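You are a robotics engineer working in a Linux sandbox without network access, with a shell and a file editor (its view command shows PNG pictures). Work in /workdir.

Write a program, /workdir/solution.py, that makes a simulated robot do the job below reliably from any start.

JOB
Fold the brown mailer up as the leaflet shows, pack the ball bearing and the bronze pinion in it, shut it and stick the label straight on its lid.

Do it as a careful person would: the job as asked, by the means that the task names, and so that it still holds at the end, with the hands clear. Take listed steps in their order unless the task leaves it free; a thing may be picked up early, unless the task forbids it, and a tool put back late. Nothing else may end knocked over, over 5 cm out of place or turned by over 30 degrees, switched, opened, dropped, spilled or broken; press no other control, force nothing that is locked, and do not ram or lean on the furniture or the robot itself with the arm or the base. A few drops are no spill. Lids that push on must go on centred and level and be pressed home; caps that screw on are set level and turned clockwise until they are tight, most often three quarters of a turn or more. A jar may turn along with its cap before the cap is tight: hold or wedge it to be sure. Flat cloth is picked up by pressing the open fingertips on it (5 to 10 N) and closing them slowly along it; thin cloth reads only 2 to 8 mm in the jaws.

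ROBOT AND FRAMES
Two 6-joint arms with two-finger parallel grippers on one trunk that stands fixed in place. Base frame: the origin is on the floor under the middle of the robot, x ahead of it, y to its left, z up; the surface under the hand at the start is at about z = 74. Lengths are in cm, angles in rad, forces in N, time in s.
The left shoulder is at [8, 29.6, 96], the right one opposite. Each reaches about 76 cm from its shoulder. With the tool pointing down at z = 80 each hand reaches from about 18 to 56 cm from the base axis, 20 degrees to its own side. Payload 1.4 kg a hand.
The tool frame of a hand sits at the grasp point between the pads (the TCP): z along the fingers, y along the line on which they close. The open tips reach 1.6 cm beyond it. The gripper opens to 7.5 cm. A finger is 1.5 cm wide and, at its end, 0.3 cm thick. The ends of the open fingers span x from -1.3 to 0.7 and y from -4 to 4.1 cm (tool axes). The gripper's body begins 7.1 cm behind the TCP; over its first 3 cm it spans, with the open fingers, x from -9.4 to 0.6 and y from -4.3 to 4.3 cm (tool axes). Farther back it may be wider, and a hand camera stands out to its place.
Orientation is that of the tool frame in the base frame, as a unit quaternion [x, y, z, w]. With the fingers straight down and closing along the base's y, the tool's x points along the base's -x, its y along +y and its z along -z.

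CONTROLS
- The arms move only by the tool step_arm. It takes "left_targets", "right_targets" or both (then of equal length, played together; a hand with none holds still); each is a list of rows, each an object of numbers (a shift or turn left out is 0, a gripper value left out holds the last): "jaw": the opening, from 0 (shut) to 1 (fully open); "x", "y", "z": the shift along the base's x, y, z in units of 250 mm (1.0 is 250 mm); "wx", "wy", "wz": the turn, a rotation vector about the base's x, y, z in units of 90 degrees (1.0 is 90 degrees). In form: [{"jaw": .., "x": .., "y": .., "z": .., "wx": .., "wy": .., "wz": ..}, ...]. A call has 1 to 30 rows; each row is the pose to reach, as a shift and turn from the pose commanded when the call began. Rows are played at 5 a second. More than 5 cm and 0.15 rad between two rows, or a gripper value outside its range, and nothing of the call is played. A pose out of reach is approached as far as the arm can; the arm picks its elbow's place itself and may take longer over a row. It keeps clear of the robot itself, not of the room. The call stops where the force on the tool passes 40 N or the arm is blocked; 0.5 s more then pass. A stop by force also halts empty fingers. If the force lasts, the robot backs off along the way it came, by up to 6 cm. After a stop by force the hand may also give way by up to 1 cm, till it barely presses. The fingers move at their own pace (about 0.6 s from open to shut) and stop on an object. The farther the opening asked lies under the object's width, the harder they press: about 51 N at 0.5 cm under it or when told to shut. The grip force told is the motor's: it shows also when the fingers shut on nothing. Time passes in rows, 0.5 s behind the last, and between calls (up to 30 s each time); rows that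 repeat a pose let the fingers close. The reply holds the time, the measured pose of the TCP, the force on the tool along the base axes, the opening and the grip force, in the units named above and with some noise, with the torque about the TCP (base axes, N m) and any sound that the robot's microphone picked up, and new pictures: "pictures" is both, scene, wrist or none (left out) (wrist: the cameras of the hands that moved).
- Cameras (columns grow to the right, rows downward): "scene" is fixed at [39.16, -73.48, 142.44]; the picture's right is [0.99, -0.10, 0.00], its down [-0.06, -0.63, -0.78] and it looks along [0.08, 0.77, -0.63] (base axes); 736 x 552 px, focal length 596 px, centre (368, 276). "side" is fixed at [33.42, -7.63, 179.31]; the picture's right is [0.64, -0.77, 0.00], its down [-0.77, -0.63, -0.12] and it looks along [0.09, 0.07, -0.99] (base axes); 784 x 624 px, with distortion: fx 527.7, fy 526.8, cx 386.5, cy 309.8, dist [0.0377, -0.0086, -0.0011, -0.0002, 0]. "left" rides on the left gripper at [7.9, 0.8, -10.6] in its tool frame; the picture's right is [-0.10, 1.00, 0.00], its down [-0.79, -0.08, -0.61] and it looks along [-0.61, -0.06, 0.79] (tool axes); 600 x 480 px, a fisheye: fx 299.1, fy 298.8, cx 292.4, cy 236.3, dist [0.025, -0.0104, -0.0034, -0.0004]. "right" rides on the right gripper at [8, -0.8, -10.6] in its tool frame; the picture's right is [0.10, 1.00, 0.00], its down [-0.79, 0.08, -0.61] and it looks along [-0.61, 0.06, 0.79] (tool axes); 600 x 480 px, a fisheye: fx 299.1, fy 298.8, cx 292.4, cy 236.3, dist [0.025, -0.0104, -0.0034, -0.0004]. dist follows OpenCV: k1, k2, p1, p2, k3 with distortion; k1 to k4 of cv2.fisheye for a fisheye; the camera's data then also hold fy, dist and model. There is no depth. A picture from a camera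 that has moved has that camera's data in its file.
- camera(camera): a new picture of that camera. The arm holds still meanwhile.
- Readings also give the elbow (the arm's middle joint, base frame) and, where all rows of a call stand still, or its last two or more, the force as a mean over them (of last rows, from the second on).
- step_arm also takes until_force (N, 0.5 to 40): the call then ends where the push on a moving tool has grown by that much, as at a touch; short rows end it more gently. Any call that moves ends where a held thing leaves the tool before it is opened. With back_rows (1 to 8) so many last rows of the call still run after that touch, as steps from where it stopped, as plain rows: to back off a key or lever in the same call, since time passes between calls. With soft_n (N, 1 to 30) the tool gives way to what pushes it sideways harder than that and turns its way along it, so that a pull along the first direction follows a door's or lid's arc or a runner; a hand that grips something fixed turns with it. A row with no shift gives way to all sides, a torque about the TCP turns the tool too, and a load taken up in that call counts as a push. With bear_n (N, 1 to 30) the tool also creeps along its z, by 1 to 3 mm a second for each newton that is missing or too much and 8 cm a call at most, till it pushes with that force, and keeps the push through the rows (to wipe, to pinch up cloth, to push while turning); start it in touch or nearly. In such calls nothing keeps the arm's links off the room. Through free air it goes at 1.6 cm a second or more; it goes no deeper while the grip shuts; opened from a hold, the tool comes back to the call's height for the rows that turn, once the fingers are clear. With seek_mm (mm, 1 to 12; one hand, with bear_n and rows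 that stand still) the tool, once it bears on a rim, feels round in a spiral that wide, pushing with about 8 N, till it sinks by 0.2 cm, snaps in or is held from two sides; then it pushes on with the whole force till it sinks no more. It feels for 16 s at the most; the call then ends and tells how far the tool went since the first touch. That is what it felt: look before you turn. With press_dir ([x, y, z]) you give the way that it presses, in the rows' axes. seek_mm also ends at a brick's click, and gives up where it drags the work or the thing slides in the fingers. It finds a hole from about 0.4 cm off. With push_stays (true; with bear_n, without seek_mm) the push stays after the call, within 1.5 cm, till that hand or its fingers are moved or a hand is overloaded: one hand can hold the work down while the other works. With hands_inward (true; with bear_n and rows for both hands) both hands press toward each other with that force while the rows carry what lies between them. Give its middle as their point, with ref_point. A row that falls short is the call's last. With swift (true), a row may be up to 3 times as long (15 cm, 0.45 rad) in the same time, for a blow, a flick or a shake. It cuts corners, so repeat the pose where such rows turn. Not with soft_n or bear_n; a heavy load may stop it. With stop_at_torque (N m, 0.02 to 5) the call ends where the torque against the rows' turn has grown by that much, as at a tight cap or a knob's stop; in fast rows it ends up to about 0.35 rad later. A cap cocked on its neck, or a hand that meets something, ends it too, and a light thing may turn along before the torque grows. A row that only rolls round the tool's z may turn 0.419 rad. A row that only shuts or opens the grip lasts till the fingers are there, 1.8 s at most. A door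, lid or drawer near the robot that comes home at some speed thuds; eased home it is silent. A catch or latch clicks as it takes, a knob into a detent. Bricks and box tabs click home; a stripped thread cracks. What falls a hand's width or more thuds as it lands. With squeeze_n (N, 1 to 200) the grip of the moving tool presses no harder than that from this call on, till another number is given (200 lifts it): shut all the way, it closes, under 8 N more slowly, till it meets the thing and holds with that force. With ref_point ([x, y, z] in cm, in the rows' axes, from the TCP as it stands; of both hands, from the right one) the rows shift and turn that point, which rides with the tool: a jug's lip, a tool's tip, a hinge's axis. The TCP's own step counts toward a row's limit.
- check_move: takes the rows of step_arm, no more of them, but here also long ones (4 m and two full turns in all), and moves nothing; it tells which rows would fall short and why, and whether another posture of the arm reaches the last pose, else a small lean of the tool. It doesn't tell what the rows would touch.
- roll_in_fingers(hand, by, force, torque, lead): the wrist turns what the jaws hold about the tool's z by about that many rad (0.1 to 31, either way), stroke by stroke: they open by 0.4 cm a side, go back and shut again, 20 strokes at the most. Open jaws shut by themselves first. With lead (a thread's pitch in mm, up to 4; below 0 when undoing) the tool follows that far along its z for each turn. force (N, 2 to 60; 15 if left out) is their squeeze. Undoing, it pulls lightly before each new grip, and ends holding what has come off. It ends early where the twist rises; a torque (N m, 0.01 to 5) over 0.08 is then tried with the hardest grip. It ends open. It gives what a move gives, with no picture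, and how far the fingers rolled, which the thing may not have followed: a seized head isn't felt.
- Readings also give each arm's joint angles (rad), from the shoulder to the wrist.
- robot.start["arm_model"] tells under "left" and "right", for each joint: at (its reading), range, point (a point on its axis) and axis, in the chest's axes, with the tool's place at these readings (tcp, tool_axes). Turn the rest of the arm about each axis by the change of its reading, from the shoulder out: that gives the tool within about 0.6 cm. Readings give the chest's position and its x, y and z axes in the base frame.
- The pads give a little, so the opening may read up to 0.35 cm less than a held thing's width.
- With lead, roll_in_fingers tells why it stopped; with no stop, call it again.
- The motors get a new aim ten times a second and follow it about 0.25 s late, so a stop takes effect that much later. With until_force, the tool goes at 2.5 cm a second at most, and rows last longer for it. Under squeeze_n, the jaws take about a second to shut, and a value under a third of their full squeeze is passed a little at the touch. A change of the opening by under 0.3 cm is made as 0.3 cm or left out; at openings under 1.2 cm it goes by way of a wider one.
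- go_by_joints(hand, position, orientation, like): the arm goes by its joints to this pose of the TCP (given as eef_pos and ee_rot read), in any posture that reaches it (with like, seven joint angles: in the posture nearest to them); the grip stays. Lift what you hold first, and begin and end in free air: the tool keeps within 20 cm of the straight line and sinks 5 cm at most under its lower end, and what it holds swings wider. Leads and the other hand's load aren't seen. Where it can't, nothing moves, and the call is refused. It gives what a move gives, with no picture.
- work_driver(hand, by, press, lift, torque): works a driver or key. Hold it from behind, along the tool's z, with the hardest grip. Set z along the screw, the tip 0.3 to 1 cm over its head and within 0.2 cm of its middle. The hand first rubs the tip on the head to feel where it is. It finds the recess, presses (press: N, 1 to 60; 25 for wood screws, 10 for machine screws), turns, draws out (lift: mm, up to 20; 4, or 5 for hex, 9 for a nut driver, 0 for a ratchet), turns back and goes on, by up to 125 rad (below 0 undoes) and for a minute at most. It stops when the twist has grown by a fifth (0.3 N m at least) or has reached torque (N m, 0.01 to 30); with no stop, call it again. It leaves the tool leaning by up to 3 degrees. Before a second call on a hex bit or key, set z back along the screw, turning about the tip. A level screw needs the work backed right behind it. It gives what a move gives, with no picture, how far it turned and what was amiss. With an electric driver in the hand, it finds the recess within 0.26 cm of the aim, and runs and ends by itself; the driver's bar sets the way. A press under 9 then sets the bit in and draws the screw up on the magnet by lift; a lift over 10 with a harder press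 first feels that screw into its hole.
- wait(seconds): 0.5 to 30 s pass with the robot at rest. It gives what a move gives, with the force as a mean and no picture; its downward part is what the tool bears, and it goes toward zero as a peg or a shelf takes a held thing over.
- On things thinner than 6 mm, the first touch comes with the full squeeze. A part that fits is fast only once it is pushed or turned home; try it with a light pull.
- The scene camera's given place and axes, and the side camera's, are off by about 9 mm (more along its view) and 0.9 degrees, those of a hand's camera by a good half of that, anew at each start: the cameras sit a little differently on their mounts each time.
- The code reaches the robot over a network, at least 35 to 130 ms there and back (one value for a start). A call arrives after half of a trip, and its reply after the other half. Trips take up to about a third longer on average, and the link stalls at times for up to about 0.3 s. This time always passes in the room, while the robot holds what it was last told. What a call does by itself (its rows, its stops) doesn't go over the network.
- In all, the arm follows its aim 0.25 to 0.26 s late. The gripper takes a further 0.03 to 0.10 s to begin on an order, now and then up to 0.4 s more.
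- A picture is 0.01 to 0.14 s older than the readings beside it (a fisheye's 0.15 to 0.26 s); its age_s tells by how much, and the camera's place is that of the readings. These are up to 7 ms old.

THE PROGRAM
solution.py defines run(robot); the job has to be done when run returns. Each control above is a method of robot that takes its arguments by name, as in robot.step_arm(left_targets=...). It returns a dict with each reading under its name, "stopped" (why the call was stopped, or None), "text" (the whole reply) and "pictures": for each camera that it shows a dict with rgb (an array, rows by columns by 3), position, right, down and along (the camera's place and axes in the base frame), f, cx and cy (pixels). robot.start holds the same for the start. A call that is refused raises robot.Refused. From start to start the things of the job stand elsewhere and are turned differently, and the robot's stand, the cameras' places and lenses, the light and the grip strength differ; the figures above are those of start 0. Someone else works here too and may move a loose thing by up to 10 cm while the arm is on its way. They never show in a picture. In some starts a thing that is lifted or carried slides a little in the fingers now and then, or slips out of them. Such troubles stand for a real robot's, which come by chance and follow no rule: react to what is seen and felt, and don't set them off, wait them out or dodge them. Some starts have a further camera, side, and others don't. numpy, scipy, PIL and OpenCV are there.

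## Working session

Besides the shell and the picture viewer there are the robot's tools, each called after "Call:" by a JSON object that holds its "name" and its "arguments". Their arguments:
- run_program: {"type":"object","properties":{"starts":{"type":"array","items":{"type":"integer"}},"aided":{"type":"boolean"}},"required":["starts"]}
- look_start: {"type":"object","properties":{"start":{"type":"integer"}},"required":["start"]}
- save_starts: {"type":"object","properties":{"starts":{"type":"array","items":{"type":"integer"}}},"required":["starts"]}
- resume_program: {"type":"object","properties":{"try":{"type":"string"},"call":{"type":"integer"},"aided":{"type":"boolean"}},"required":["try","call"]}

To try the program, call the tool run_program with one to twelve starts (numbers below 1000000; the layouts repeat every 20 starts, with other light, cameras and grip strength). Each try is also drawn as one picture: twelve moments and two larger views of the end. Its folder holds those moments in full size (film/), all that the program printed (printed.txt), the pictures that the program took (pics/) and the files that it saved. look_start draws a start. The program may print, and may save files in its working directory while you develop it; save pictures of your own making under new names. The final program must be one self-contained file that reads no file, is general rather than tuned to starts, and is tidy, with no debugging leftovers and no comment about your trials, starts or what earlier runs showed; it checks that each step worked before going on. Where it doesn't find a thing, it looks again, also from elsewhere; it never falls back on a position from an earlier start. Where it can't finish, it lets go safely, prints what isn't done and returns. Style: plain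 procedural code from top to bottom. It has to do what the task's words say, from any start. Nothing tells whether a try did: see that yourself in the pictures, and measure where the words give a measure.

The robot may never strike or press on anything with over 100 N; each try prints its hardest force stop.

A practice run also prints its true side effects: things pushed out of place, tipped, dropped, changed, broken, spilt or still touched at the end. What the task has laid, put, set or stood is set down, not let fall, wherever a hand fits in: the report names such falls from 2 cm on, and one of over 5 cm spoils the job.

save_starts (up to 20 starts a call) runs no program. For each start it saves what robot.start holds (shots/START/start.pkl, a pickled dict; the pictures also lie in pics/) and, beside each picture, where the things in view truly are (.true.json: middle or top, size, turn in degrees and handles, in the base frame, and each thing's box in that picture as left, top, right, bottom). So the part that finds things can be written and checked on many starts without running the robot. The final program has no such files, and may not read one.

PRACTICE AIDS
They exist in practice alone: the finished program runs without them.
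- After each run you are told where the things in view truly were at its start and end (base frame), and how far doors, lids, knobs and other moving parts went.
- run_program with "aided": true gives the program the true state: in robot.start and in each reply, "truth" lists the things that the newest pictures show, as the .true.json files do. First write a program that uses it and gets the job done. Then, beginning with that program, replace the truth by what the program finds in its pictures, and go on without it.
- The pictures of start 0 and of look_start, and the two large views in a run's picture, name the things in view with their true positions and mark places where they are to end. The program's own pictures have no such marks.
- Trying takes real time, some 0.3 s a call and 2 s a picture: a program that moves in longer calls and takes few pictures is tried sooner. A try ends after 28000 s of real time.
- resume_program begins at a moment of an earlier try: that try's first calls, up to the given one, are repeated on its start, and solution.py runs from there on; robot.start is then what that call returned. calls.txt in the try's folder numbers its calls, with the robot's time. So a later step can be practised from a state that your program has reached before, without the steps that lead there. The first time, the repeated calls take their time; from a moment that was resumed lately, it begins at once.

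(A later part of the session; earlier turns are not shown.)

View /workdir/my/ends100.png

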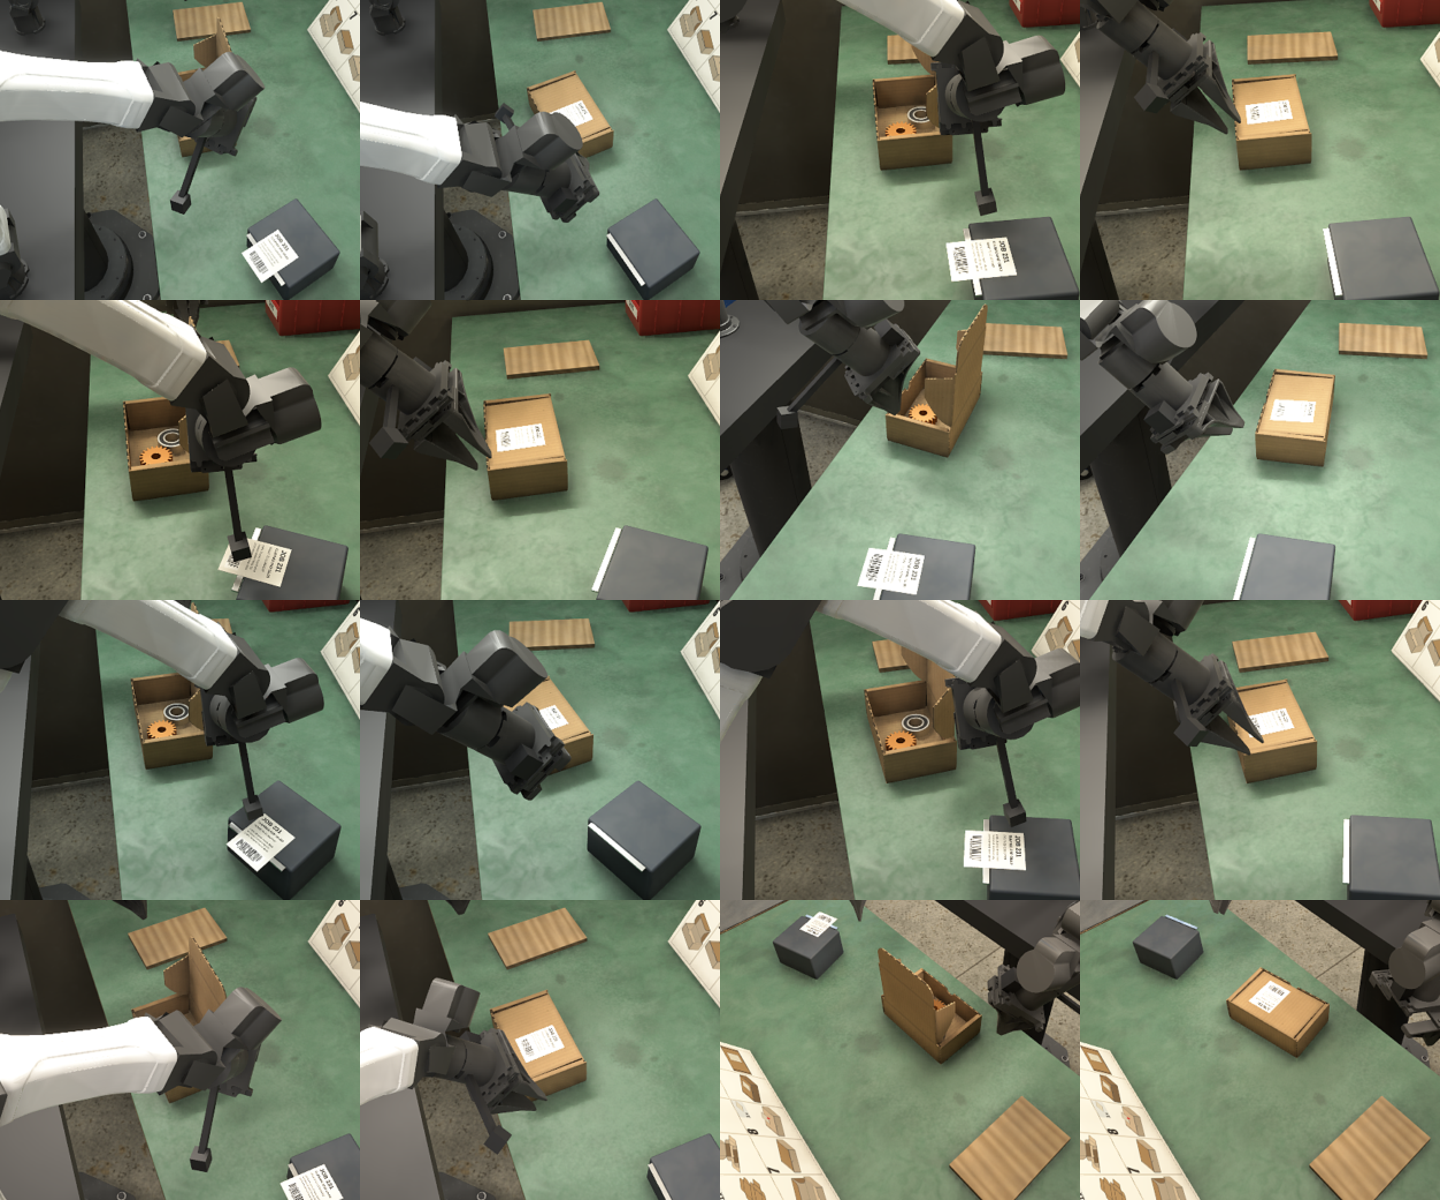

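Call:
{"name": "run_program", "arguments": {"starts": [60000,61101,62203,63305,64406,65508,66611,67714]}}

```text
start 60000: the program ran to its end; ended at 682 s after 471 calls; force stops 0; side effects: none; picture: runs/101_start60000/film.png
truly, at the start (base frame, cm): brown mailer middle [42.1, 3.9, 74.1], turned -119.0 degrees; ball bearing middle [45.0, 33.3, 76.0], turned -90.0 degrees; brown mailer inside top [42.4, 3.7, 74.3], turned -119.0 degrees; bronze pinion middle [55.0, 33.3, 76.0], turned -90.0 degrees; label middle [47.6, -33.5, 81.5], turned -54.0 degrees; brown mailer right front ear middle [28.7, -2.0, 74.1], turned to -0.0 degrees (shut 90.0, open 0.0); brown mailer right inner wall middle [32.8, -12.8, 74.1], turned to 0.0 degrees (shut 90.0, open 0.0); brown mailer right wall top middle [34.5, -9.9, 74.1], turned to 0.0 degrees (shut 90.0, open 0.0); brown mailer right outer wall middle [36.1, -7.0, 74.1], turned to -0.0 degrees (shut 90.0, open 0.0); brown mailer right back ear middle [44.2, -10.5, 74.1], turned to 0.0 degrees (shut 90.0, open 0.0); brown mailer front wall middle [34.3, 8.2, 74.1], turned to 0.0 degrees (shut 90.0, open 0.0); brown mailer back wall middle [49.9, -0.4, 74.1], turned to -0.0 degrees (shut 90.0, open 0.0); brown mailer right lid wing middle [52.7, -13.9, 74.1], turned to 0.0 degrees (shut 90.0, open 0.0); parts board middle [50.0, 33.3, 74.6], turned -90.0 degrees; brown mailer left front ear middle [40.0, 18.3, 74.1], turned to -0.0 degrees (shut 90.0, open 0.0); label feeder middle [51.2, -30.8, 77.7], turned -54.0 degrees
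truly, at the end (base frame, cm): brown mailer middle [42.4, 1.7, 74.1], turned -77.0 degrees; brown mailer inside top [42.8, 1.7, 74.3], turned -77.0 degrees; label middle [42.5, -0.5, 80.2], turned -77.0 degrees; brown mailer right wall top middle [44.4, -7.1, 80.3], turned to 90.0 degrees (shut 90.0, open 0.0); brown mailer right front ear middle [41.2, -7.9, 77.1], turned to 89.5 degrees (shut 90.0, open 0.0); brown mailer right outer wall middle [44.5, -7.5, 77.2], turned to 89.5 degrees (shut 90.0, open 0.0); brown mailer right lid wing middle [44.2, -6.3, 77.8], turned to 91.2 degrees (shut 90.0, open 0.0); brown mailer right inner wall middle [44.3, -6.8, 77.3], turned to 89.3 degrees (shut 90.0, open 0.0); label feeder middle [51.2, -30.8, 77.7], turned -54.0 degrees; brown mailer lid middle [42.4, 1.7, 80.0], turned to 91.1 degrees (shut 90.0, open 0.0); brown mailer front wall middle [36.6, 0.3, 77.2], turned to 89.2 degrees (shut 90.0, open 0.0); brown mailer tuck flap middle [36.9, 0.4, 77.1], turned to 88.5 degrees (shut 90.0, open 0.0); parts board middle [50.0, 33.3, 74.6], turned -90.0 degrees; brown mailer left wall top middle [40.3, 10.4, 80.2], turned to 93.1 degrees (shut 90.0, open 0.0); brown mailer left outer wall middle [40.3, 10.8, 77.2], turned to 89.6 degrees (shut 90.0, open 0.0); brown mailer back wall middle [48.1, 3.0, 77.2], turned to 91.2 degrees (shut 90.0, open 0.0)
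truly, parts that move: brown mailer right front ear turns from 90 (shut) to 0 (open) degrees: -0 at the start, -78.5 to 162.6 on the way, 89.5 at the end; brown mailer right inner wall turns from 90 (shut) to 0 (open) degrees: 0 at the start, 0 to 105.9 on the way, 89.3 at the end; brown mailer right wall top turns from 90 (shut) to 0 (open) degrees: 0 at the start, -0.2 to 99.3 on the way, 90 at the end; brown mailer right outer wall turns from 90 (shut) to 0 (open) degrees: -0 at the start, -0.1 to 90.4 on the way, 89.5 at the end; brown mailer right back ear turns from 90 (shut) to 0 (open) degrees: 0 at the start, -29 to 166.7 on the way, 89.5 at the end; brown mailer front wall turns from 90 (shut) to 0 (open) degrees: 0 at the start, 0 to 161.4 on the way, 89.2 at the end; brown mailer back wall turns from 90 (shut) to 0 (open) degrees: -0 at the start, -0 to 149.8 on the way, 91.2 at the end; brown mailer right lid wing turns from 90 (shut) to 0 (open) degrees: 0 at the start, -0.7 to 172 on the way, 91.2 at the end

start 61101: the program ran to its end; ended at 641 s after 436 calls; force stops 0; side effects: none; picture: runs/101_start61101/film.png
truly, at the start (base frame, cm): brown mailer middle [42.1, 0.8, 74.1], turned -86.0 degrees; ball bearing middle [44.6, 33.2, 76.0], turned -86.0 degrees; brown mailer inside top [42.5, 0.8, 74.3], turned -86.0 degrees; bronze pinion middle [54.6, 33.9, 76.0], turned -86.0 degrees; label middle [44.1, -33.3, 81.5], turned -90.0 degrees; label feeder middle [48.6, -33.3, 77.7], turned -90.0 degrees; parts board middle [49.6, 33.5, 74.6], turned -86.0 degrees; brown mailer right inner wall middle [43.4, -18.3, 74.1], turned to 0.0 degrees (shut 90.0, open 0.0); brown mailer left inner wall middle [40.8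, 19.8, 74.1], turned to 0.0 degrees (shut 90.0, open 0.0); brown mailer right wall top middle [43.1, -15.0, 74.1], turned to 0.0 degrees (shut 90.0, open 0.0); brown mailer right front ear middle [34.1, -11.4, 74.1], turned to -0.0 degrees (shut 90.0, open 0.0); brown mailer left wall top middle [41.1, 16.5, 74.1], turned to 0.0 degrees (shut 90.0, open 0.0); brown mailer right outer wall middle [42.9, -11.6, 74.1], turned to -0.0 degrees (shut 90.0, open 0.0); brown mailer left front ear middle [32.5, 11.8, 74.1], turned to -0.0 degrees (shut 90.0, open 0.0); brown mailer left outer wall middle [41.3, 13.1, 74.1], turned to -0.0 degrees (shut 90.0, open 0.0)
truly, at the end (base frame, cm): label middle [41.1, 0.9, 80.2], turned -92.0 degrees; brown mailer right wall top middle [41.4, -6.0, 80.3], turned to 89.8 degrees (shut 90.0, open 0.0); brown mailer right outer wall middle [41.3, -6.4, 77.2], turned to 89.5 degrees (shut 90.0, open 0.0); brown mailer right lid wing middle [41.4, -5.1, 77.8], turned to 92.0 degrees (shut 90.0, open 0.0); brown mailer right inner wall middle [41.4, -5.6, 77.3], turned to 89.6 degrees (shut 90.0, open 0.0); brown mailer left wall top middle [41.8, 12.0, 80.2], turned to 93.1 degrees (shut 90.0, open 0.0); brown mailer lid middle [41.6, 3.0, 80.0], turned to 91.1 degrees (shut 90.0, open 0.0); brown mailer front wall middle [35.7, 3.1, 77.2], turned to 89.2 degrees (shut 90.0, open 0.0); brown mailer tuck flap middle [36.0, 3.1, 77.1], turned to 88.5 degrees (shut 90.0, open 0.0); parts board middle [49.6, 33.5, 74.6], turned -86.0 degrees; brown mailer left outer wall middle [41.8, 12.3, 77.2], turned to 89.6 degrees (shut 90.0, open 0.0); brown mailer left lid wing middle [41.8, 11.1, 77.8], turned to 91.8 degrees (shut 90.0, open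 0.0); brown mailer left inner wall middle [41.8, 11.6, 77.2], turned to 86.2 degrees (shut 90.0, open 0.0); label feeder middle [48.6, -33.3, 77.7], turned -90.0 degrees; brown mailer back wall middle [47.4, 2.8, 77.2], turned to 91.2 degrees (shut 90.0, open 0.0)
truly, parts that move: brown mailer right inner wall turns from 90 (shut) to 0 (open) degrees: 0 at the start, 0 to 107.2 on the way, 89.6 at the end; brown mailer left inner wall turns from 90 (shut) to 0 (open) degrees: 0 at the start, 0 to 107.8 on the way, 86.2 at the end; brown mailer right wall top turns from 90 (shut) to 0 (open) degrees: 0 at the start, -0.2 to 98.2 on the way, 89.8 at the end; brown mailer right front ear turns from 90 (shut) to 0 (open) degrees: -0 at the start, -78.6 to 161.8 on the way, 89.5 at the end; brown mailer left wall top turns from 90 (shut) to 0 (open) degrees: 0 at the start, 0 to 98 on the way, 93.1 at the end; brown mailer right outer wall turns from 90 (shut) to 0 (open) degrees: -0 at the start, -0.3 to 90.1 on the way, 89.5 at the end; brown mailer left front ear turns from 90 (shut) to 0 (open) degrees: -0 at the start, -78.6 to 163.6 on the way, 89.5 at the end; brown mailer left outer wall turns from 90 (shut) to 0 (open) degrees: -0 at the start, -0 to 90.4 on the way, 89.6 at the end

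start 62203: the program ran to its end; ended at 642 s after 443 calls; force stops 0; side effects: none; picture: runs/101_start62203/film.png
truly, at the start (base frame, cm): brown mailer middle [43.8, 1.8, 74.1], turned -108.0 degrees; ball bearing middle [46.0, 36.0, 76.0], turned -94.0 degrees; brown mailer inside top [44.2, 1.7, 74.3], turned -108.0 degrees; bronze pinion middle [56.0, 35.3, 76.0], turned -94.0 degrees; label middle [49.0, -29.0, 81.5], turned -105.0 degrees; brown mailer right front ear middle [31.9, -6.6, 74.1], turned to -0.0 degrees (shut 90.0, open 0.0); brown mailer right outer wall middle [40.0, -10.0, 74.1], turned to -0.0 degrees (shut 90.0, open 0.0); brown mailer front wall middle [35.3, 4.5, 74.1], turned to 0.0 degrees (shut 90.0, open 0.0); brown mailer right wall top middle [39.0, -13.2, 74.1], turned to 0.0 degrees (shut 90.0, open 0.0); brown mailer right inner wall middle [37.9, -16.4, 74.1], turned to 0.0 degrees (shut 90.0, open 0.0); brown mailer right back ear middle [48.6, -12.0, 74.1], turned to 0.0 degrees (shut 90.0, open 0.0); brown mailer left front ear middle [39.0, 15.5, 74.1], turned to -0.0 degrees (shut 90.0, open 0.0); brown mailer back wall middle [52.4, -1.0, 74.1], turned to -0.0 degrees (shut 90.0, open 0.0); brown mailer left outer wall middle [47.6, 13.6, 74.1], turned to -0.0 degrees (shut 90.0, open 0.0); brown mailer right lid wing middle [57.6, -13.6, 74.1], turned to 0.0 degrees (shut 90.0, open 0.0); brown mailer left wall top middle [48.7, 16.8, 74.1], turned to 0.0 degrees (shut 90.0, open 0.0)
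truly, at the end (base frame, cm): label middle [40.7, 1.5, 80.2], turned -88.0 degrees; brown mailer right wall top middle [41.3, -5.3, 80.2], turned to 90.5 degrees (shut 90.0, open 0.0); brown mailer right outer wall middle [41.3, -5.6, 77.2], turned to 89.6 degrees (shut 90.0, open 0.0); brown mailer right lid wing middle [41.3, -4.4, 77.8], turned to 91.7 degrees (shut 90.0, open 0.0); brown mailer right inner wall middle [41.3, -4.9, 77.2], turned to 88.9 degrees (shut 90.0, open 0.0); brown mailer left wall top middle [40.6, 12.7, 80.2], turned to 93.7 degrees (shut 90.0, open 0.0); brown mailer lid middle [41.0, 3.7, 80.0], turned to 91.1 degrees (shut 90.0, open 0.0); brown mailer front wall middle [35.0, 3.5, 77.2], turned to 89.2 degrees (shut 90.0, open 0.0); brown mailer tuck flap middle [35.3, 3.5, 77.1], turned to 88.5 degrees (shut 90.0, open 0.0); brown mailer left outer wall middle [40.6, 13.1, 77.2], turned to 89.6 degrees (shut 90.0, open 0.0); brown mailer left lid wing middle [40.7, 11.8, 77.8], turned to 92.0 degrees (shut 90.0, open 0.0); brown mailer left inner wall middle [40.7, 12.4, 77.2], turned to 85.7 degrees (shut 90.0, open 0.0); parts board middle [51.0, 35.7, 74.6], turned -94.0 degrees; label feeder middle [53.3, -30.2, 77.7], turned -105.0 degrees; brown mailer back wall middle [46.8, 3.9, 77.2], turned to 91.2 degrees (shut 90.0, open 0.0)
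truly, parts that move: brown mailer right front ear turns from 90 (shut) to 0 (open) degrees: -0 at the start, -78.5 to 162.3 on the way, 89.5 at the end; brown mailer right outer wall turns from 90 (shut) to 0 (open) degrees: -0 at the start, -0.2 to 90.4 on the way, 89.6 at the end; brown mailer front wall turns from 90 (shut) to 0 (open) degrees: 0 at the start, 0 to 161.4 on the way, 89.2 at the end; brown mailer right wall top turns from 90 (shut) to 0 (open) degrees: 0 at the start, -0.2 to 99.4 on the way, 90.5 at the end; brown mailer right inner wall turns from 90 (shut) to 0 (open) degrees: 0 at the start, 0 to 105.7 on the way, 88.9 at the end; brown mailer right back ear turns from 90 (shut) to 0 (open) degrees: 0 at the start, -31.9 to 164.3 on the way, 89.5 at the end; brown mailer left front ear turns from 90 (shut) to 0 (open) degrees: -0 at the start, -78.5 to 162.9 on the way, 89.5 at the end; brown mailer back wall turns from 90 (shut) to 0 (open) degrees: -0 at the start, -0 to 150.7 on the way, 91.2 at the end

start 63305: the program ran to its end; ended at 669 s after 442 calls; force stops 0; side effects: none; picture: runs/101_start63305/film.png
truly, at the start (base frame, cm): brown mailer middle [42.1, 0.1, 74.1], turned -71.0 degrees; ball bearing middle [45.1, 34.5, 76.0], turned -90.0 degrees; brown mailer inside top [42.5, 0.2, 74.3], turned -71.0 degrees; bronze pinion middle [55.1, 34.4, 76.0], turned -90.0 degrees; label middle [48.8, -28.5, 81.5], turned -112.0 degrees; brown mailer left inner wall middle [35.9, 18.1, 74.1], turned to 0.0 degrees (shut 90.0, open 0.0); brown mailer left wall top middle [37.0, 15.0, 74.1], turned to 0.0 degrees (shut 90.0, open 0.0); brown mailer left outer wall middle [38.1, 11.8, 74.1], turned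 to -0.0 degrees (shut 90.0, open 0.0); brown mailer left front ear middle [30.0, 8.2, 74.1], turned to -0.0 degrees (shut 90.0, open 0.0); brown mailer left back ear middle [46.7, 13.9, 74.1], turned to 0.0 degrees (shut 90.0, open 0.0); parts board middle [50.1, 34.4, 74.6], turned -90.0 degrees; label feeder middle [53.0, -30.2, 77.7], turned -112.0 degrees; brown mailer left lid wing middle [55.6, 15.7, 74.1], turned to 0.0 degrees (shut 90.0, open 0.0); brown mailer front wall middle [33.7, -2.8, 74.1], turned to 0.0 degrees (shut 90.0, open 0.0); brown mailer back wall middle [50.6, 3.0, 74.1], turned to -0.0 degrees (shut 90.0, open 0.0); brown mailer right front ear middle [37.6, -13.8, 74.1], turned to -0.0 degrees (shut 90.0, open 0.0)
truly, at the end (base frame, cm): brown mailer middle [40.2, 3.3, 74.1], turned -89.0 degrees; label middle [39.9, 1.2, 80.2], turned -89.0 degrees; brown mailer right wall top middle [40.3, -5.7, 80.3], turned to 90.2 degrees (shut 90.0, open 0.0); brown mailer right outer wall middle [40.3, -6.0, 77.2], turned to 89.6 degrees (shut 90.0, open 0.0); brown mailer right lid wing middle [40.3, -4.7, 77.8], turned to 94.1 degrees (shut 90.0, open 0.0); brown mailer right inner wall middle [40.3, -5.3, 77.2], turned to 89.1 degrees (shut 90.0, open 0.0); brown mailer left wall top middle [40.0, 12.3, 80.2], turned to 92.9 degrees (shut 90.0, open 0.0); brown mailer lid middle [40.2, 3.3, 80.0], turned to 91.1 degrees (shut 90.0, open 0.0); brown mailer front wall middle [34.2, 3.2, 77.2], turned to 89.2 degrees (shut 90.0, open 0.0); brown mailer tuck flap middle [34.5, 3.2, 77.1], turned to 88.5 degrees (shut 90.0, open 0.0); brown mailer left outer wall middle [40.0, 12.7, 77.2], turned to 89.6 degrees (shut 90.0, open 0.0); brown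 mailer left inner wall middle [40.0, 11.9, 77.2], turned to 86.4 degrees (shut 90.0, open 0.0); brown mailer left lid wing middle [40.1, 11.4, 77.8], turned to 93.8 degrees (shut 90.0, open 0.0); parts board middle [50.1, 34.5, 74.6], turned -90.0 degrees; label feeder middle [53.0, -30.2, 77.7], turned -112.0 degrees; brown mailer back wall middle [46.0, 3.4, 77.2], turned to 91.2 degrees (shut 90.0, open 0.0)
truly, parts that move: brown mailer left inner wall turns from 90 (shut) to 0 (open) degrees: 0 at the start, 0 to 109.1 on the way, 86.4 at the end; brown mailer left wall top turns from 90 (shut) to 0 (open) degrees: 0 at the start, 0 to 98.5 on the way, 92.9 at the end; brown mailer left outer wall turns from 90 (shut) to 0 (open) degrees: -0 at the start, -0 to 90.4 on the way, 89.6 at the end; brown mailer left front ear turns from 90 (shut) to 0 (open) degrees: -0 at the start, -72.1 to 162.3 on the way, 89.5 at the end; brown mailer left back ear turns from 90 (shut) to 0 (open) degrees: 0 at the start, -30.8 to 172 on the way, 89.5 at the end; brown mailer left lid wing turns from 90 (shut) to 0 (open) degrees: 0 at the start, 0 to 172 on the way, 93.8 at the end; brown mailer front wall turns from 90 (shut) to 0 (open) degrees: 0 at the start, 0 to 160 on the way, 89.2 at the end; brown mailer back wall turns from 90 (shut) to 0 (open) degrees: -0 at the start, -0 to 150.4 on the way, 91.2 at the end

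start 64406: the program ran to its end; ended at 672 s after 454 calls; force stops 0; side effects: none; picture: runs/101_start64406/film.png
truly, at the start (base frame, cm): brown mailer middle [45.4, 4.3, 74.1], turned -113.0 degrees; ball bearing middle [46.0, 34.4, 76.0], turned -86.0 degrees; brown mailer inside top [45.8, 4.2, 74.3], turned -113.0 degrees; bronze pinion middle [55.9, 35.1, 76.0], turned -86.0 degrees; label middle [48.5, -27.5, 81.5], turned -68.0 degrees; brown mailer right front ear middle [32.7, -2.9, 74.1], turned to -0.0 degrees (shut 90.0, open 0.0); brown mailer right wall top middle [39.2, -10.2, 74.1], turned to 0.0 degrees (shut 90.0, open 0.0); brown mailer right inner wall middle [37.9, -13.2, 74.1], turned to 0.0 degrees (shut 90.0, open 0.0); brown mailer right outer wall middle [40.5, -7.1, 74.1], turned to -0.0 degrees (shut 90.0, open 0.0); brown mailer front wall middle [37.2, 7.9, 74.1], turned to 0.0 degrees (shut 90.0, open 0.0); brown mailer right back ear middle [48.9, -9.8, 74.1], turned to 0.0 degrees (shut 90.0, open 0.0); brown mailer back wall middle [53.7, 0.8, 74.1], turned to -0.0 degrees (shut 90.0, open 0.0); parts board middle [50.9, 34.7, 74.6], turned -86.0 degrees; brown mailer left front ear middle [41.9, 18.5, 74.1], turned to -0.0 degrees (shut 90.0, open 0.0); label feeder middle [52.7, -25.8, 77.7], turned -68.0 degrees; brown mailer right lid wing middle [57.7, -12.3, 74.1], turned to 0.0 degrees (shut 90.0, open 0.0)
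truly, at the end (base frame, cm): brown mailer middle [42.6, 1.3, 74.1], turned -77.0 degrees; brown mailer inside top [43.0, 1.4, 74.3], turned -77.0 degrees; label middle [42.7, -1.1, 80.2], turned -78.0 degrees; brown mailer right wall top middle [44.6, -7.5, 80.3], turned to 89.9 degrees (shut 90.0, open 0.0); brown mailer right front ear middle [41.4, -8.3, 77.1], turned to 89.5 degrees (shut 90.0, open 0.0); brown mailer right outer wall middle [44.7, -7.9, 77.2], turned to 89.5 degrees (shut 90.0, open 0.0); brown mailer right lid wing middle [44.4, -6.6, 77.8], turned to 92.0 degrees (shut 90.0, open 0.0); label feeder middle [52.7, -25.8, 77.7], turned -68.0 degrees; brown mailer right inner wall middle [44.5, -7.2, 77.3], turned to 89.4 degrees (shut 90.0, open 0.0); brown mailer lid middle [42.6, 1.3, 80.0], turned to 91.1 degrees (shut 90.0, open 0.0); brown mailer front wall middle [36.8, -0.1, 77.2], turned to 89.2 degrees (shut 90.0, open 0.0); brown mailer tuck flap middle [37.1, 0.0, 77.1], turned to 88.5 degrees (shut 90.0, open 0.0); brown mailer left wall top middle [40.6, 10.1, 80.2], turned to 92.5 degrees (shut 90.0, open 0.0); parts board middle [50.9, 34.8, 74.6], turned -86.0 degrees; brown mailer left outer wall middle [40.5, 10.4, 77.2], turned to 89.6 degrees (shut 90.0, open 0.0); brown mailer back wall middle [48.3, 2.6, 77.2], turned to 91.2 degrees (shut 90.0, open 0.0)
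truly, parts that move: brown mailer right front ear turns from 90 (shut) to 0 (open) degrees: -0 at the start, -78.2 to 162 on the way, 89.5 at the end; brown mailer right wall top turns from 90 (shut) to 0 (open) degrees: 0 at the start, -0.2 to 98.1 on the way, 89.9 at the end; brown mailer right inner wall turns from 90 (shut) to 0 (open) degrees: 0 at the start, 0 to 106 on the way, 89.4 at the end; brown mailer right outer wall turns from 90 (shut) to 0 (open) degrees: -0 at the start, -0.3 to 90.4 on the way, 89.5 at the end; brown mailer front wall turns from 90 (shut) to 0 (open) degrees: 0 at the start, 0 to 161.3 on the way, 89.2 at the end; brown mailer right back ear turns from 90 (shut) to 0 (open) degrees: 0 at the start, -32.1 to 166.8 on the way, 89.5 at the end; brown mailer back wall turns from 90 (shut) to 0 (open) degrees: -0 at the start, -0 to 150.7 on the way, 91.2 at the end; brown mailer left front ear turns from 90 (shut) to 0 (open) degrees: -0 at the start, -78.2 to 165.9 on the way, 89.5 at the end

start 65508: the program ran to its end; ended at 633 s after 442 calls; force stops 0; side effects: none; picture: runs/101_start65508/film.png
truly, at the start (base frame, cm): brown mailer middle [45.0, 4.8, 74.1], turned -107.0 degrees; ball bearing middle [44.1, 35.1, 76.0], turned -90.0 degrees; brown mailer inside top [45.4, 4.7, 74.3], turned -107.0 degrees; bronze pinion middle [54.1, 35.1, 76.0], turned -90.0 degrees; label middle [47.1, -28.9, 81.5], turned -99.0 degrees; brown mailer right front ear middle [33.2, -3.7, 74.1], turned to -0.0 degrees (shut 90.0, open 0.0); brown mailer right outer wall middle [41.4, -7.0, 74.1], turned to -0.0 degrees (shut 90.0, open 0.0); brown mailer right wall top middle [40.4, -10.3, 74.1], turned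 to 0.0 degrees (shut 90.0, open 0.0); brown mailer front wall middle [36.4, 7.4, 74.1], turned to 0.0 degrees (shut 90.0, open 0.0); brown mailer right inner wall middle [39.4, -13.5, 74.1], turned to 0.0 degrees (shut 90.0, open 0.0); brown mailer right back ear middle [50.0, -8.9, 74.1], turned to 0.0 degrees (shut 90.0, open 0.0); brown mailer left front ear middle [39.9, 18.5, 74.1], turned to -0.0 degrees (shut 90.0, open 0.0); brown mailer back wall middle [53.6, 2.2, 74.1], turned to -0.0 degrees (shut 90.0, open 0.0); parts board middle [49.1, 35.1, 74.6], turned -90.0 degrees; brown mailer left outer wall middle [48.6, 16.7, 74.1], turned to -0.0 degrees (shut 90.0, open 0.0); brown mailer right lid wing middle [59.0, -10.4, 74.1], turned to 0.0 degrees (shut 90.0, open 0.0)
truly, at the end (base frame, cm): label middle [39.8, 1.6, 80.2], turned -89.0 degrees; brown mailer right wall top middle [40.4, -5.2, 80.3], turned to 90.0 degrees (shut 90.0, open 0.0); brown mailer right outer wall middle [40.4, -5.6, 77.2], turned to 89.5 degrees (shut 90.0, open 0.0); brown mailer right lid wing middle [40.4, -4.4, 77.8], turned to 91.4 degrees (shut 90.0, open 0.0); brown mailer right inner wall middle [40.4, -4.9, 77.3], turned to 89.4 degrees (shut 90.0, open 0.0); brown mailer left wall top middle [40.2, 12.8, 80.2], turned to 93.4 degrees (shut 90.0, open 0.0); brown mailer lid middle [40.3, 3.8, 80.0], turned to 91.1 degrees (shut 90.0, open 0.0); brown mailer front wall middle [34.3, 3.7, 77.2], turned to 89.2 degrees (shut 90.0, open 0.0); brown mailer tuck flap middle [34.6, 3.7, 77.1], turned to 88.5 degrees (shut 90.0, open 0.0); brown mailer left outer wall middle [40.2, 13.1, 77.2], turned to 89.6 degrees (shut 90.0, open 0.0); parts board middle [49.1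, 35.1, 74.6], turned -90.0 degrees; brown mailer left lid wing middle [40.2, 11.9, 77.8], turned to 91.9 degrees (shut 90.0, open 0.0); brown mailer left inner wall middle [40.2, 12.4, 77.2], turned to 85.9 degrees (shut 90.0, open 0.0); label feeder middle [51.6, -29.6, 77.7], turned -99.0 degrees; brown mailer back wall middle [46.1, 3.8, 77.2], turned to 91.2 degrees (shut 90.0, open 0.0)
truly, parts that move: brown mailer right front ear turns from 90 (shut) to 0 (open) degrees: -0 at the start, -78.9 to 161.3 on the way, 89.5 at the end; brown mailer right outer wall turns from 90 (shut) to 0 (open) degrees: -0 at the start, -0.3 to 90.2 on the way, 89.5 at the end; brown mailer right wall top turns from 90 (shut) to 0 (open) degrees: 0 at the start, -0.2 to 98.2 on the way, 90 at the end; brown mailer front wall turns from 90 (shut) to 0 (open) degrees: 0 at the start, 0 to 161.5 on the way, 89.2 at the end; brown mailer right inner wall turns from 90 (shut) to 0 (open) degrees: 0 at the start, 0 to 106.1 on the way, 89.4 at the end; brown mailer right back ear turns from 90 (shut) to 0 (open) degrees: 0 at the start, -30.2 to 165.5 on the way, 89.5 at the end; brown mailer left front ear turns from 90 (shut) to 0 (open) degrees: -0 at the start, -78.9 to 162.7 on the way, 89.5 at the end; brown mailer back wall turns from 90 (shut) to 0 (open) degrees: -0 at the start, -0 to 150.1 on the way, 91.2 at the end

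start 66611: the program ran to its end; ended at 656 s after 445 calls; force stops 0; side effects: none; picture: runs/101_start66611/film.png
truly, at the start (base frame, cm): brown mailer middle [45.1, 0.6, 74.1], turned -75.0 degrees; ball bearing middle [45.1, 33.4, 76.0], turned -85.0 degrees; brown mailer inside top [45.5, 0.7, 74.3], turned -75.0 degrees; bronze pinion middle [55.0, 34.2, 76.0], turned -85.0 degrees; label middle [46.7, -30.0, 81.5], turned -78.0 degrees; brown mailer front wall middle [36.5, -1.7, 74.1], turned to 0.0 degrees (shut 90.0, open 0.0); brown mailer right front ear middle [39.6, -12.9, 74.1], turned to -0.0 degrees (shut 90.0, open 0.0); brown mailer right outer wall middle [48.4, -11.4, 74.1], turned to -0.0 degrees (shut 90.0, open 0.0); brown mailer left front ear middle [33.6, 9.5, 74.1], turned to -0.0 degrees (shut 90.0, open 0.0); brown mailer right wall top middle [49.2, -14.6, 74.1], turned to 0.0 degrees (shut 90.0, open 0.0); brown mailer right inner wall middle [50.1, -17.9, 74.1], turned to 0.0 degrees (shut 90.0, open 0.0); brown mailer left outer wall middle [41.9, 12.6, 74.1], turned to -0.0 degrees (shut 90.0, open 0.0); brown mailer right back ear middle [56.7, -8.3, 74.1], turned to 0.0 degrees (shut 90.0, open 0.0); brown mailer back wall middle [53.8, 2.9, 74.1], turned to -0.0 degrees (shut 90.0, open 0.0); label feeder middle [51.1, -29.0, 77.7], turned -78.0 degrees; brown mailer left wall top middle [41.0, 15.8, 74.1], turned to 0.0 degrees (shut 90.0, open 0.0)
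truly, at the end (base frame, cm): brown mailer middle [41.8, 1.1, 74.1], turned -78.0 degrees; brown mailer inside top [42.2, 1.2, 74.3], turned -78.0 degrees; label middle [41.8, -1.3, 80.2], turned -78.0 degrees; brown mailer right wall top middle [43.7, -7.8, 80.3], turned to 89.7 degrees (shut 90.0, open 0.0); brown mailer right front ear middle [40.4, -8.4, 77.1], turned to 89.5 degrees (shut 90.0, open 0.0); brown mailer right outer wall middle [43.8, -8.1, 77.2], turned to 89.5 degrees (shut 90.0, open 0.0); brown mailer right lid wing middle [43.5, -6.9, 77.8], turned to 92.0 degrees (shut 90.0, open 0.0); brown mailer right inner wall middle [43.6, -7.4, 77.3], turned to 89.7 degrees (shut 90.0, open 0.0); label feeder middle [51.1, -29.0, 77.7], turned -78.0 degrees; brown mailer lid middle [41.8, 1.1, 80.0], turned to 91.1 degrees (shut 90.0, open 0.0); brown mailer front wall middle [36.0, -0.2, 77.2], turned to 89.2 degrees (shut 90.0, open 0.0); brown mailer tuck flap middle [36.3, -0.1, 77.1], turned to 88.5 degrees (shut 90.0, open 0.0); brown mailer left wall top middle [39.9, 9.9, 80.2], turned to 93.4 degrees (shut 90.0, open 0.0); parts board middle [50.1, 33.7, 74.6], turned -85.0 degrees; brown mailer left outer wall middle [39.8, 10.2, 77.2], turned to 89.6 degrees (shut 90.0, open 0.0); brown mailer back wall middle [47.5, 2.3, 77.2], turned to 91.2 degrees (shut 90.0, open 0.0)
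truly, parts that move: brown mailer front wall turns from 90 (shut) to 0 (open) degrees: 0 at the start, 0 to 161.6 on the way, 89.2 at the end; brown mailer right front ear turns from 90 (shut) to 0 (open) degrees: -0 at the start, -78.9 to 162.6 on the way, 89.5 at the end; brown mailer right outer wall turns from 90 (shut) to 0 (open) degrees: -0 at the start, -0.3 to 90.4 on the way, 89.5 at the end; brown mailer left front ear turns from 90 (shut) to 0 (open) degrees: -0 at the start, -78.9 to 162.5 on the way, 89.5 at the end; brown mailer right wall top turns from 90 (shut) to 0 (open) degrees: 0 at the start, -0.2 to 99 on the way, 89.7 at the end; brown mailer right inner wall turns from 90 (shut) to 0 (open) degrees: 0 at the start, 0 to 106 on the way, 89.7 at the end; brown mailer left outer wall turns from 90 (shut) to 0 (open) degrees: -0 at the start, -0 to 90.4 on the way, 89.6 at the end; brown mailer right back ear turns from 90 (shut) to 0 (open) degrees: 0 at the start, -33.1 to 165.5 on the way, 89.5 at the end

start 67714: the program ran to its end; ended at 655 s after 453 calls; force stops 0; side effects: none; picture: runs/101_start67714/film.png
truly, at the start (base frame, cm): brown mailer middle [43.2, 3.0, 74.1], turned -76.0 degrees; ball bearing middle [45.1, 35.2, 76.0], turned -87.0 degrees; brown mailer inside top [43.6, 3.1, 74.3], turned -76.0 degrees; bronze pinion middle [55.0, 35.7, 76.0], turned -87.0 degrees; label middle [50.5, -33.2, 81.5], turned -68.0 degrees; brown mailer right front ear middle [37.4, -10.4, 74.1], turned to -0.0 degrees (shut 90.0, open 0.0); brown mailer front wall middle [34.6, 0.9, 74.1], turned to 0.0 degrees (shut 90.0, open 0.0); brown mailer right outer wall middle [46.2, -9.1, 74.1], turned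 to -0.0 degrees (shut 90.0, open 0.0); brown mailer right wall top middle [46.9, -12.4, 74.1], turned to 0.0 degrees (shut 90.0, open 0.0); brown mailer right inner wall middle [47.7, -15.6, 74.1], turned to 0.0 degrees (shut 90.0, open 0.0); brown mailer left front ear middle [31.9, 12.2, 74.1], turned to -0.0 degrees (shut 90.0, open 0.0); brown mailer right back ear middle [54.5, -6.2, 74.1], turned to 0.0 degrees (shut 90.0, open 0.0); brown mailer back wall middle [51.9, 5.1, 74.1], turned to -0.0 degrees (shut 90.0, open 0.0); brown mailer left outer wall middle [40.3, 15.0, 74.1], turned to -0.0 degrees (shut 90.0, open 0.0); brown mailer left wall top middle [39.5, 18.3, 74.1], turned to 0.0 degrees (shut 90.0, open 0.0); parts board middle [50.0, 35.4, 74.6], turned -87.0 degrees
truly, at the end (base frame, cm): brown mailer middle [42.7, 0.3, 74.1], turned -79.0 degrees; brown mailer inside top [43.1, 0.4, 74.3], turned -79.0 degrees; label middle [42.7, -1.9, 80.2], turned -80.0 degrees; brown mailer right wall top middle [44.4, -8.6, 80.3], turned to 90.1 degrees (shut 90.0, open 0.0); brown mailer right front ear middle [41.2, -9.2, 77.1], turned to 89.5 degrees (shut 90.0, open 0.0); brown mailer right outer wall middle [44.5, -8.9, 77.2], turned to 89.5 degrees (shut 90.0, open 0.0); brown mailer right lid wing middle [44.3, -7.7, 77.8], turned to 91.6 degrees (shut 90.0, open 0.0); brown mailer right inner wall middle [44.4, -8.2, 77.2], turned to 89.3 degrees (shut 90.0, open 0.0); label feeder middle [54.7, -31.6, 77.7], turned -68.0 degrees; brown mailer lid middle [42.7, 0.3, 80.0], turned to 91.1 degrees (shut 90.0, open 0.0); brown mailer front wall middle [36.9, -0.9, 77.2], turned to 89.2 degrees (shut 90.0, open 0.0); brown mailer tuck flap middle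 [37.1, -0.8, 77.1], turned to 88.5 degrees (shut 90.0, open 0.0); brown mailer left wall top middle [40.9, 9.1, 80.2], turned to 92.6 degrees (shut 90.0, open 0.0); parts board middle [50.1, 35.4, 74.6], turned -87.0 degrees; brown mailer left outer wall middle [40.9, 9.5, 77.2], turned to 89.6 degrees (shut 90.0, open 0.0); brown mailer back wall middle [48.4, 1.4, 77.2], turned to 91.2 degrees (shut 90.0, open 0.0)
truly, parts that move: brown mailer right front ear turns from 90 (shut) to 0 (open) degrees: -0 at the start, -78.4 to 163.5 on the way, 89.5 at the end; brown mailer front wall turns from 90 (shut) to 0 (open) degrees: 0 at the start, 0 to 161.3 on the way, 89.2 at the end; brown mailer right outer wall turns from 90 (shut) to 0 (open) degrees: -0 at the start, -0.1 to 90.4 on the way, 89.5 at the end; brown mailer right wall top turns from 90 (shut) to 0 (open) degrees: 0 at the start, -0.2 to 99.1 on the way, 90.1 at the end; brown mailer right inner wall turns from 90 (shut) to 0 (open) degrees: 0 at the start, 0 to 107.7 on the way, 89.3 at the end; brown mailer left front ear turns from 90 (shut) to 0 (open) degrees: -0 at the start, -78.4 to 162.3 on the way, 89.5 at the end; brown mailer right back ear turns from 90 (shut) to 0 (open) degrees: 0 at the start, -28.7 to 166.7 on the way, 89.5 at the end; brown mailer back wall turns from 90 (shut) to 0 (open) degrees: -0 at the start, -0 to 149.7 on the way, 91.2 at the end
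```

```bash
cd /workdir; for d in runs/101_*; do cat $d/printed.txt; cmp $d/solution.py solution.py; done; ls runs/101_start60000/pics | grep png | tail -52 | tr '\n' ' '; echo; grep -v "s step_arm$\|s camera$" runs/10[01]_*/calls.txt | head -40
```

```text
358_side.png 359_left.png 360_right.png 363_left.png 375_left.png 376_scene.png 377_side.png 378_left.png 379_right.png 382_left.png 384_left.png 385_scene.png 386_side.png 387_left.png 388_right.png 391_left.png 403_left.png 404_scene.png 405_side.png 406_left.png 407_right.png 419_scene.png 420_side.png 421_left.png 422_right.png 428_scene.png 429_side.png 430_left.png 431_right.png 438_scene.png 439_side.png 440_left.png 441_right.png 453_scene.png 454_side.png 455_left.png 456_right.png 459_right.png 464_scene.png 465_side.png 466_left.png 467_right.png 470_right.png 472_right.png 478_scene.png 479_side.png 480_left.png 481_right.png 501_scene.png 502_side.png 503_left.png 504_right.png 
```

```bash
cd /workdir; python3 - <<'E'
import glob,os,json
import numpy as np
from PIL import Image, ImageDraw
ds=sorted(glob.glob('runs/10[01]_*'))
W,H=360,288
im=Image.new('RGB',(W*4,H*4))
for i,d in enumerate(ds):
    fs=sorted(glob.glob(d+'/pics/*.png'))
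    names=[os.path.basename(f) for f in fs]
    # last lone left picture (followed by scene) = the check after packing
    c=[j for j in range(1,len(fs)-1) if 'left' in names[j] and 'scene' in names[j+1]]
    a=Image.open(fs[c[-1]]).convert('RGB').crop((120,60,480,348))
    ImageDraw.Draw(a).text((4,4),d[5:]+' '+names[c[-1]],fill=(255,255,0))
    im.paste(a,((i%4)*W,(i//4)*H))
im.save('my/packed101.png')
ds=ds[8:]
im=Image.new('RGB',(W*4,300*2))
for i,d in enumerate(ds):
    a=Image.open(sorted(glob.glob(d+'/film/*.png'))[-1]).convert('RGB'); w,h=a.size
    a=a.crop((int(w*.2),int(h*.3),int(w*.2)+360*w//736,int(h*.3)+300*w//736)).resize((W,300))
    im.paste(a,((i%4)*W,(i//4)*300))
im.save('my/ends101.png')
E
```

```text
(no output)
```

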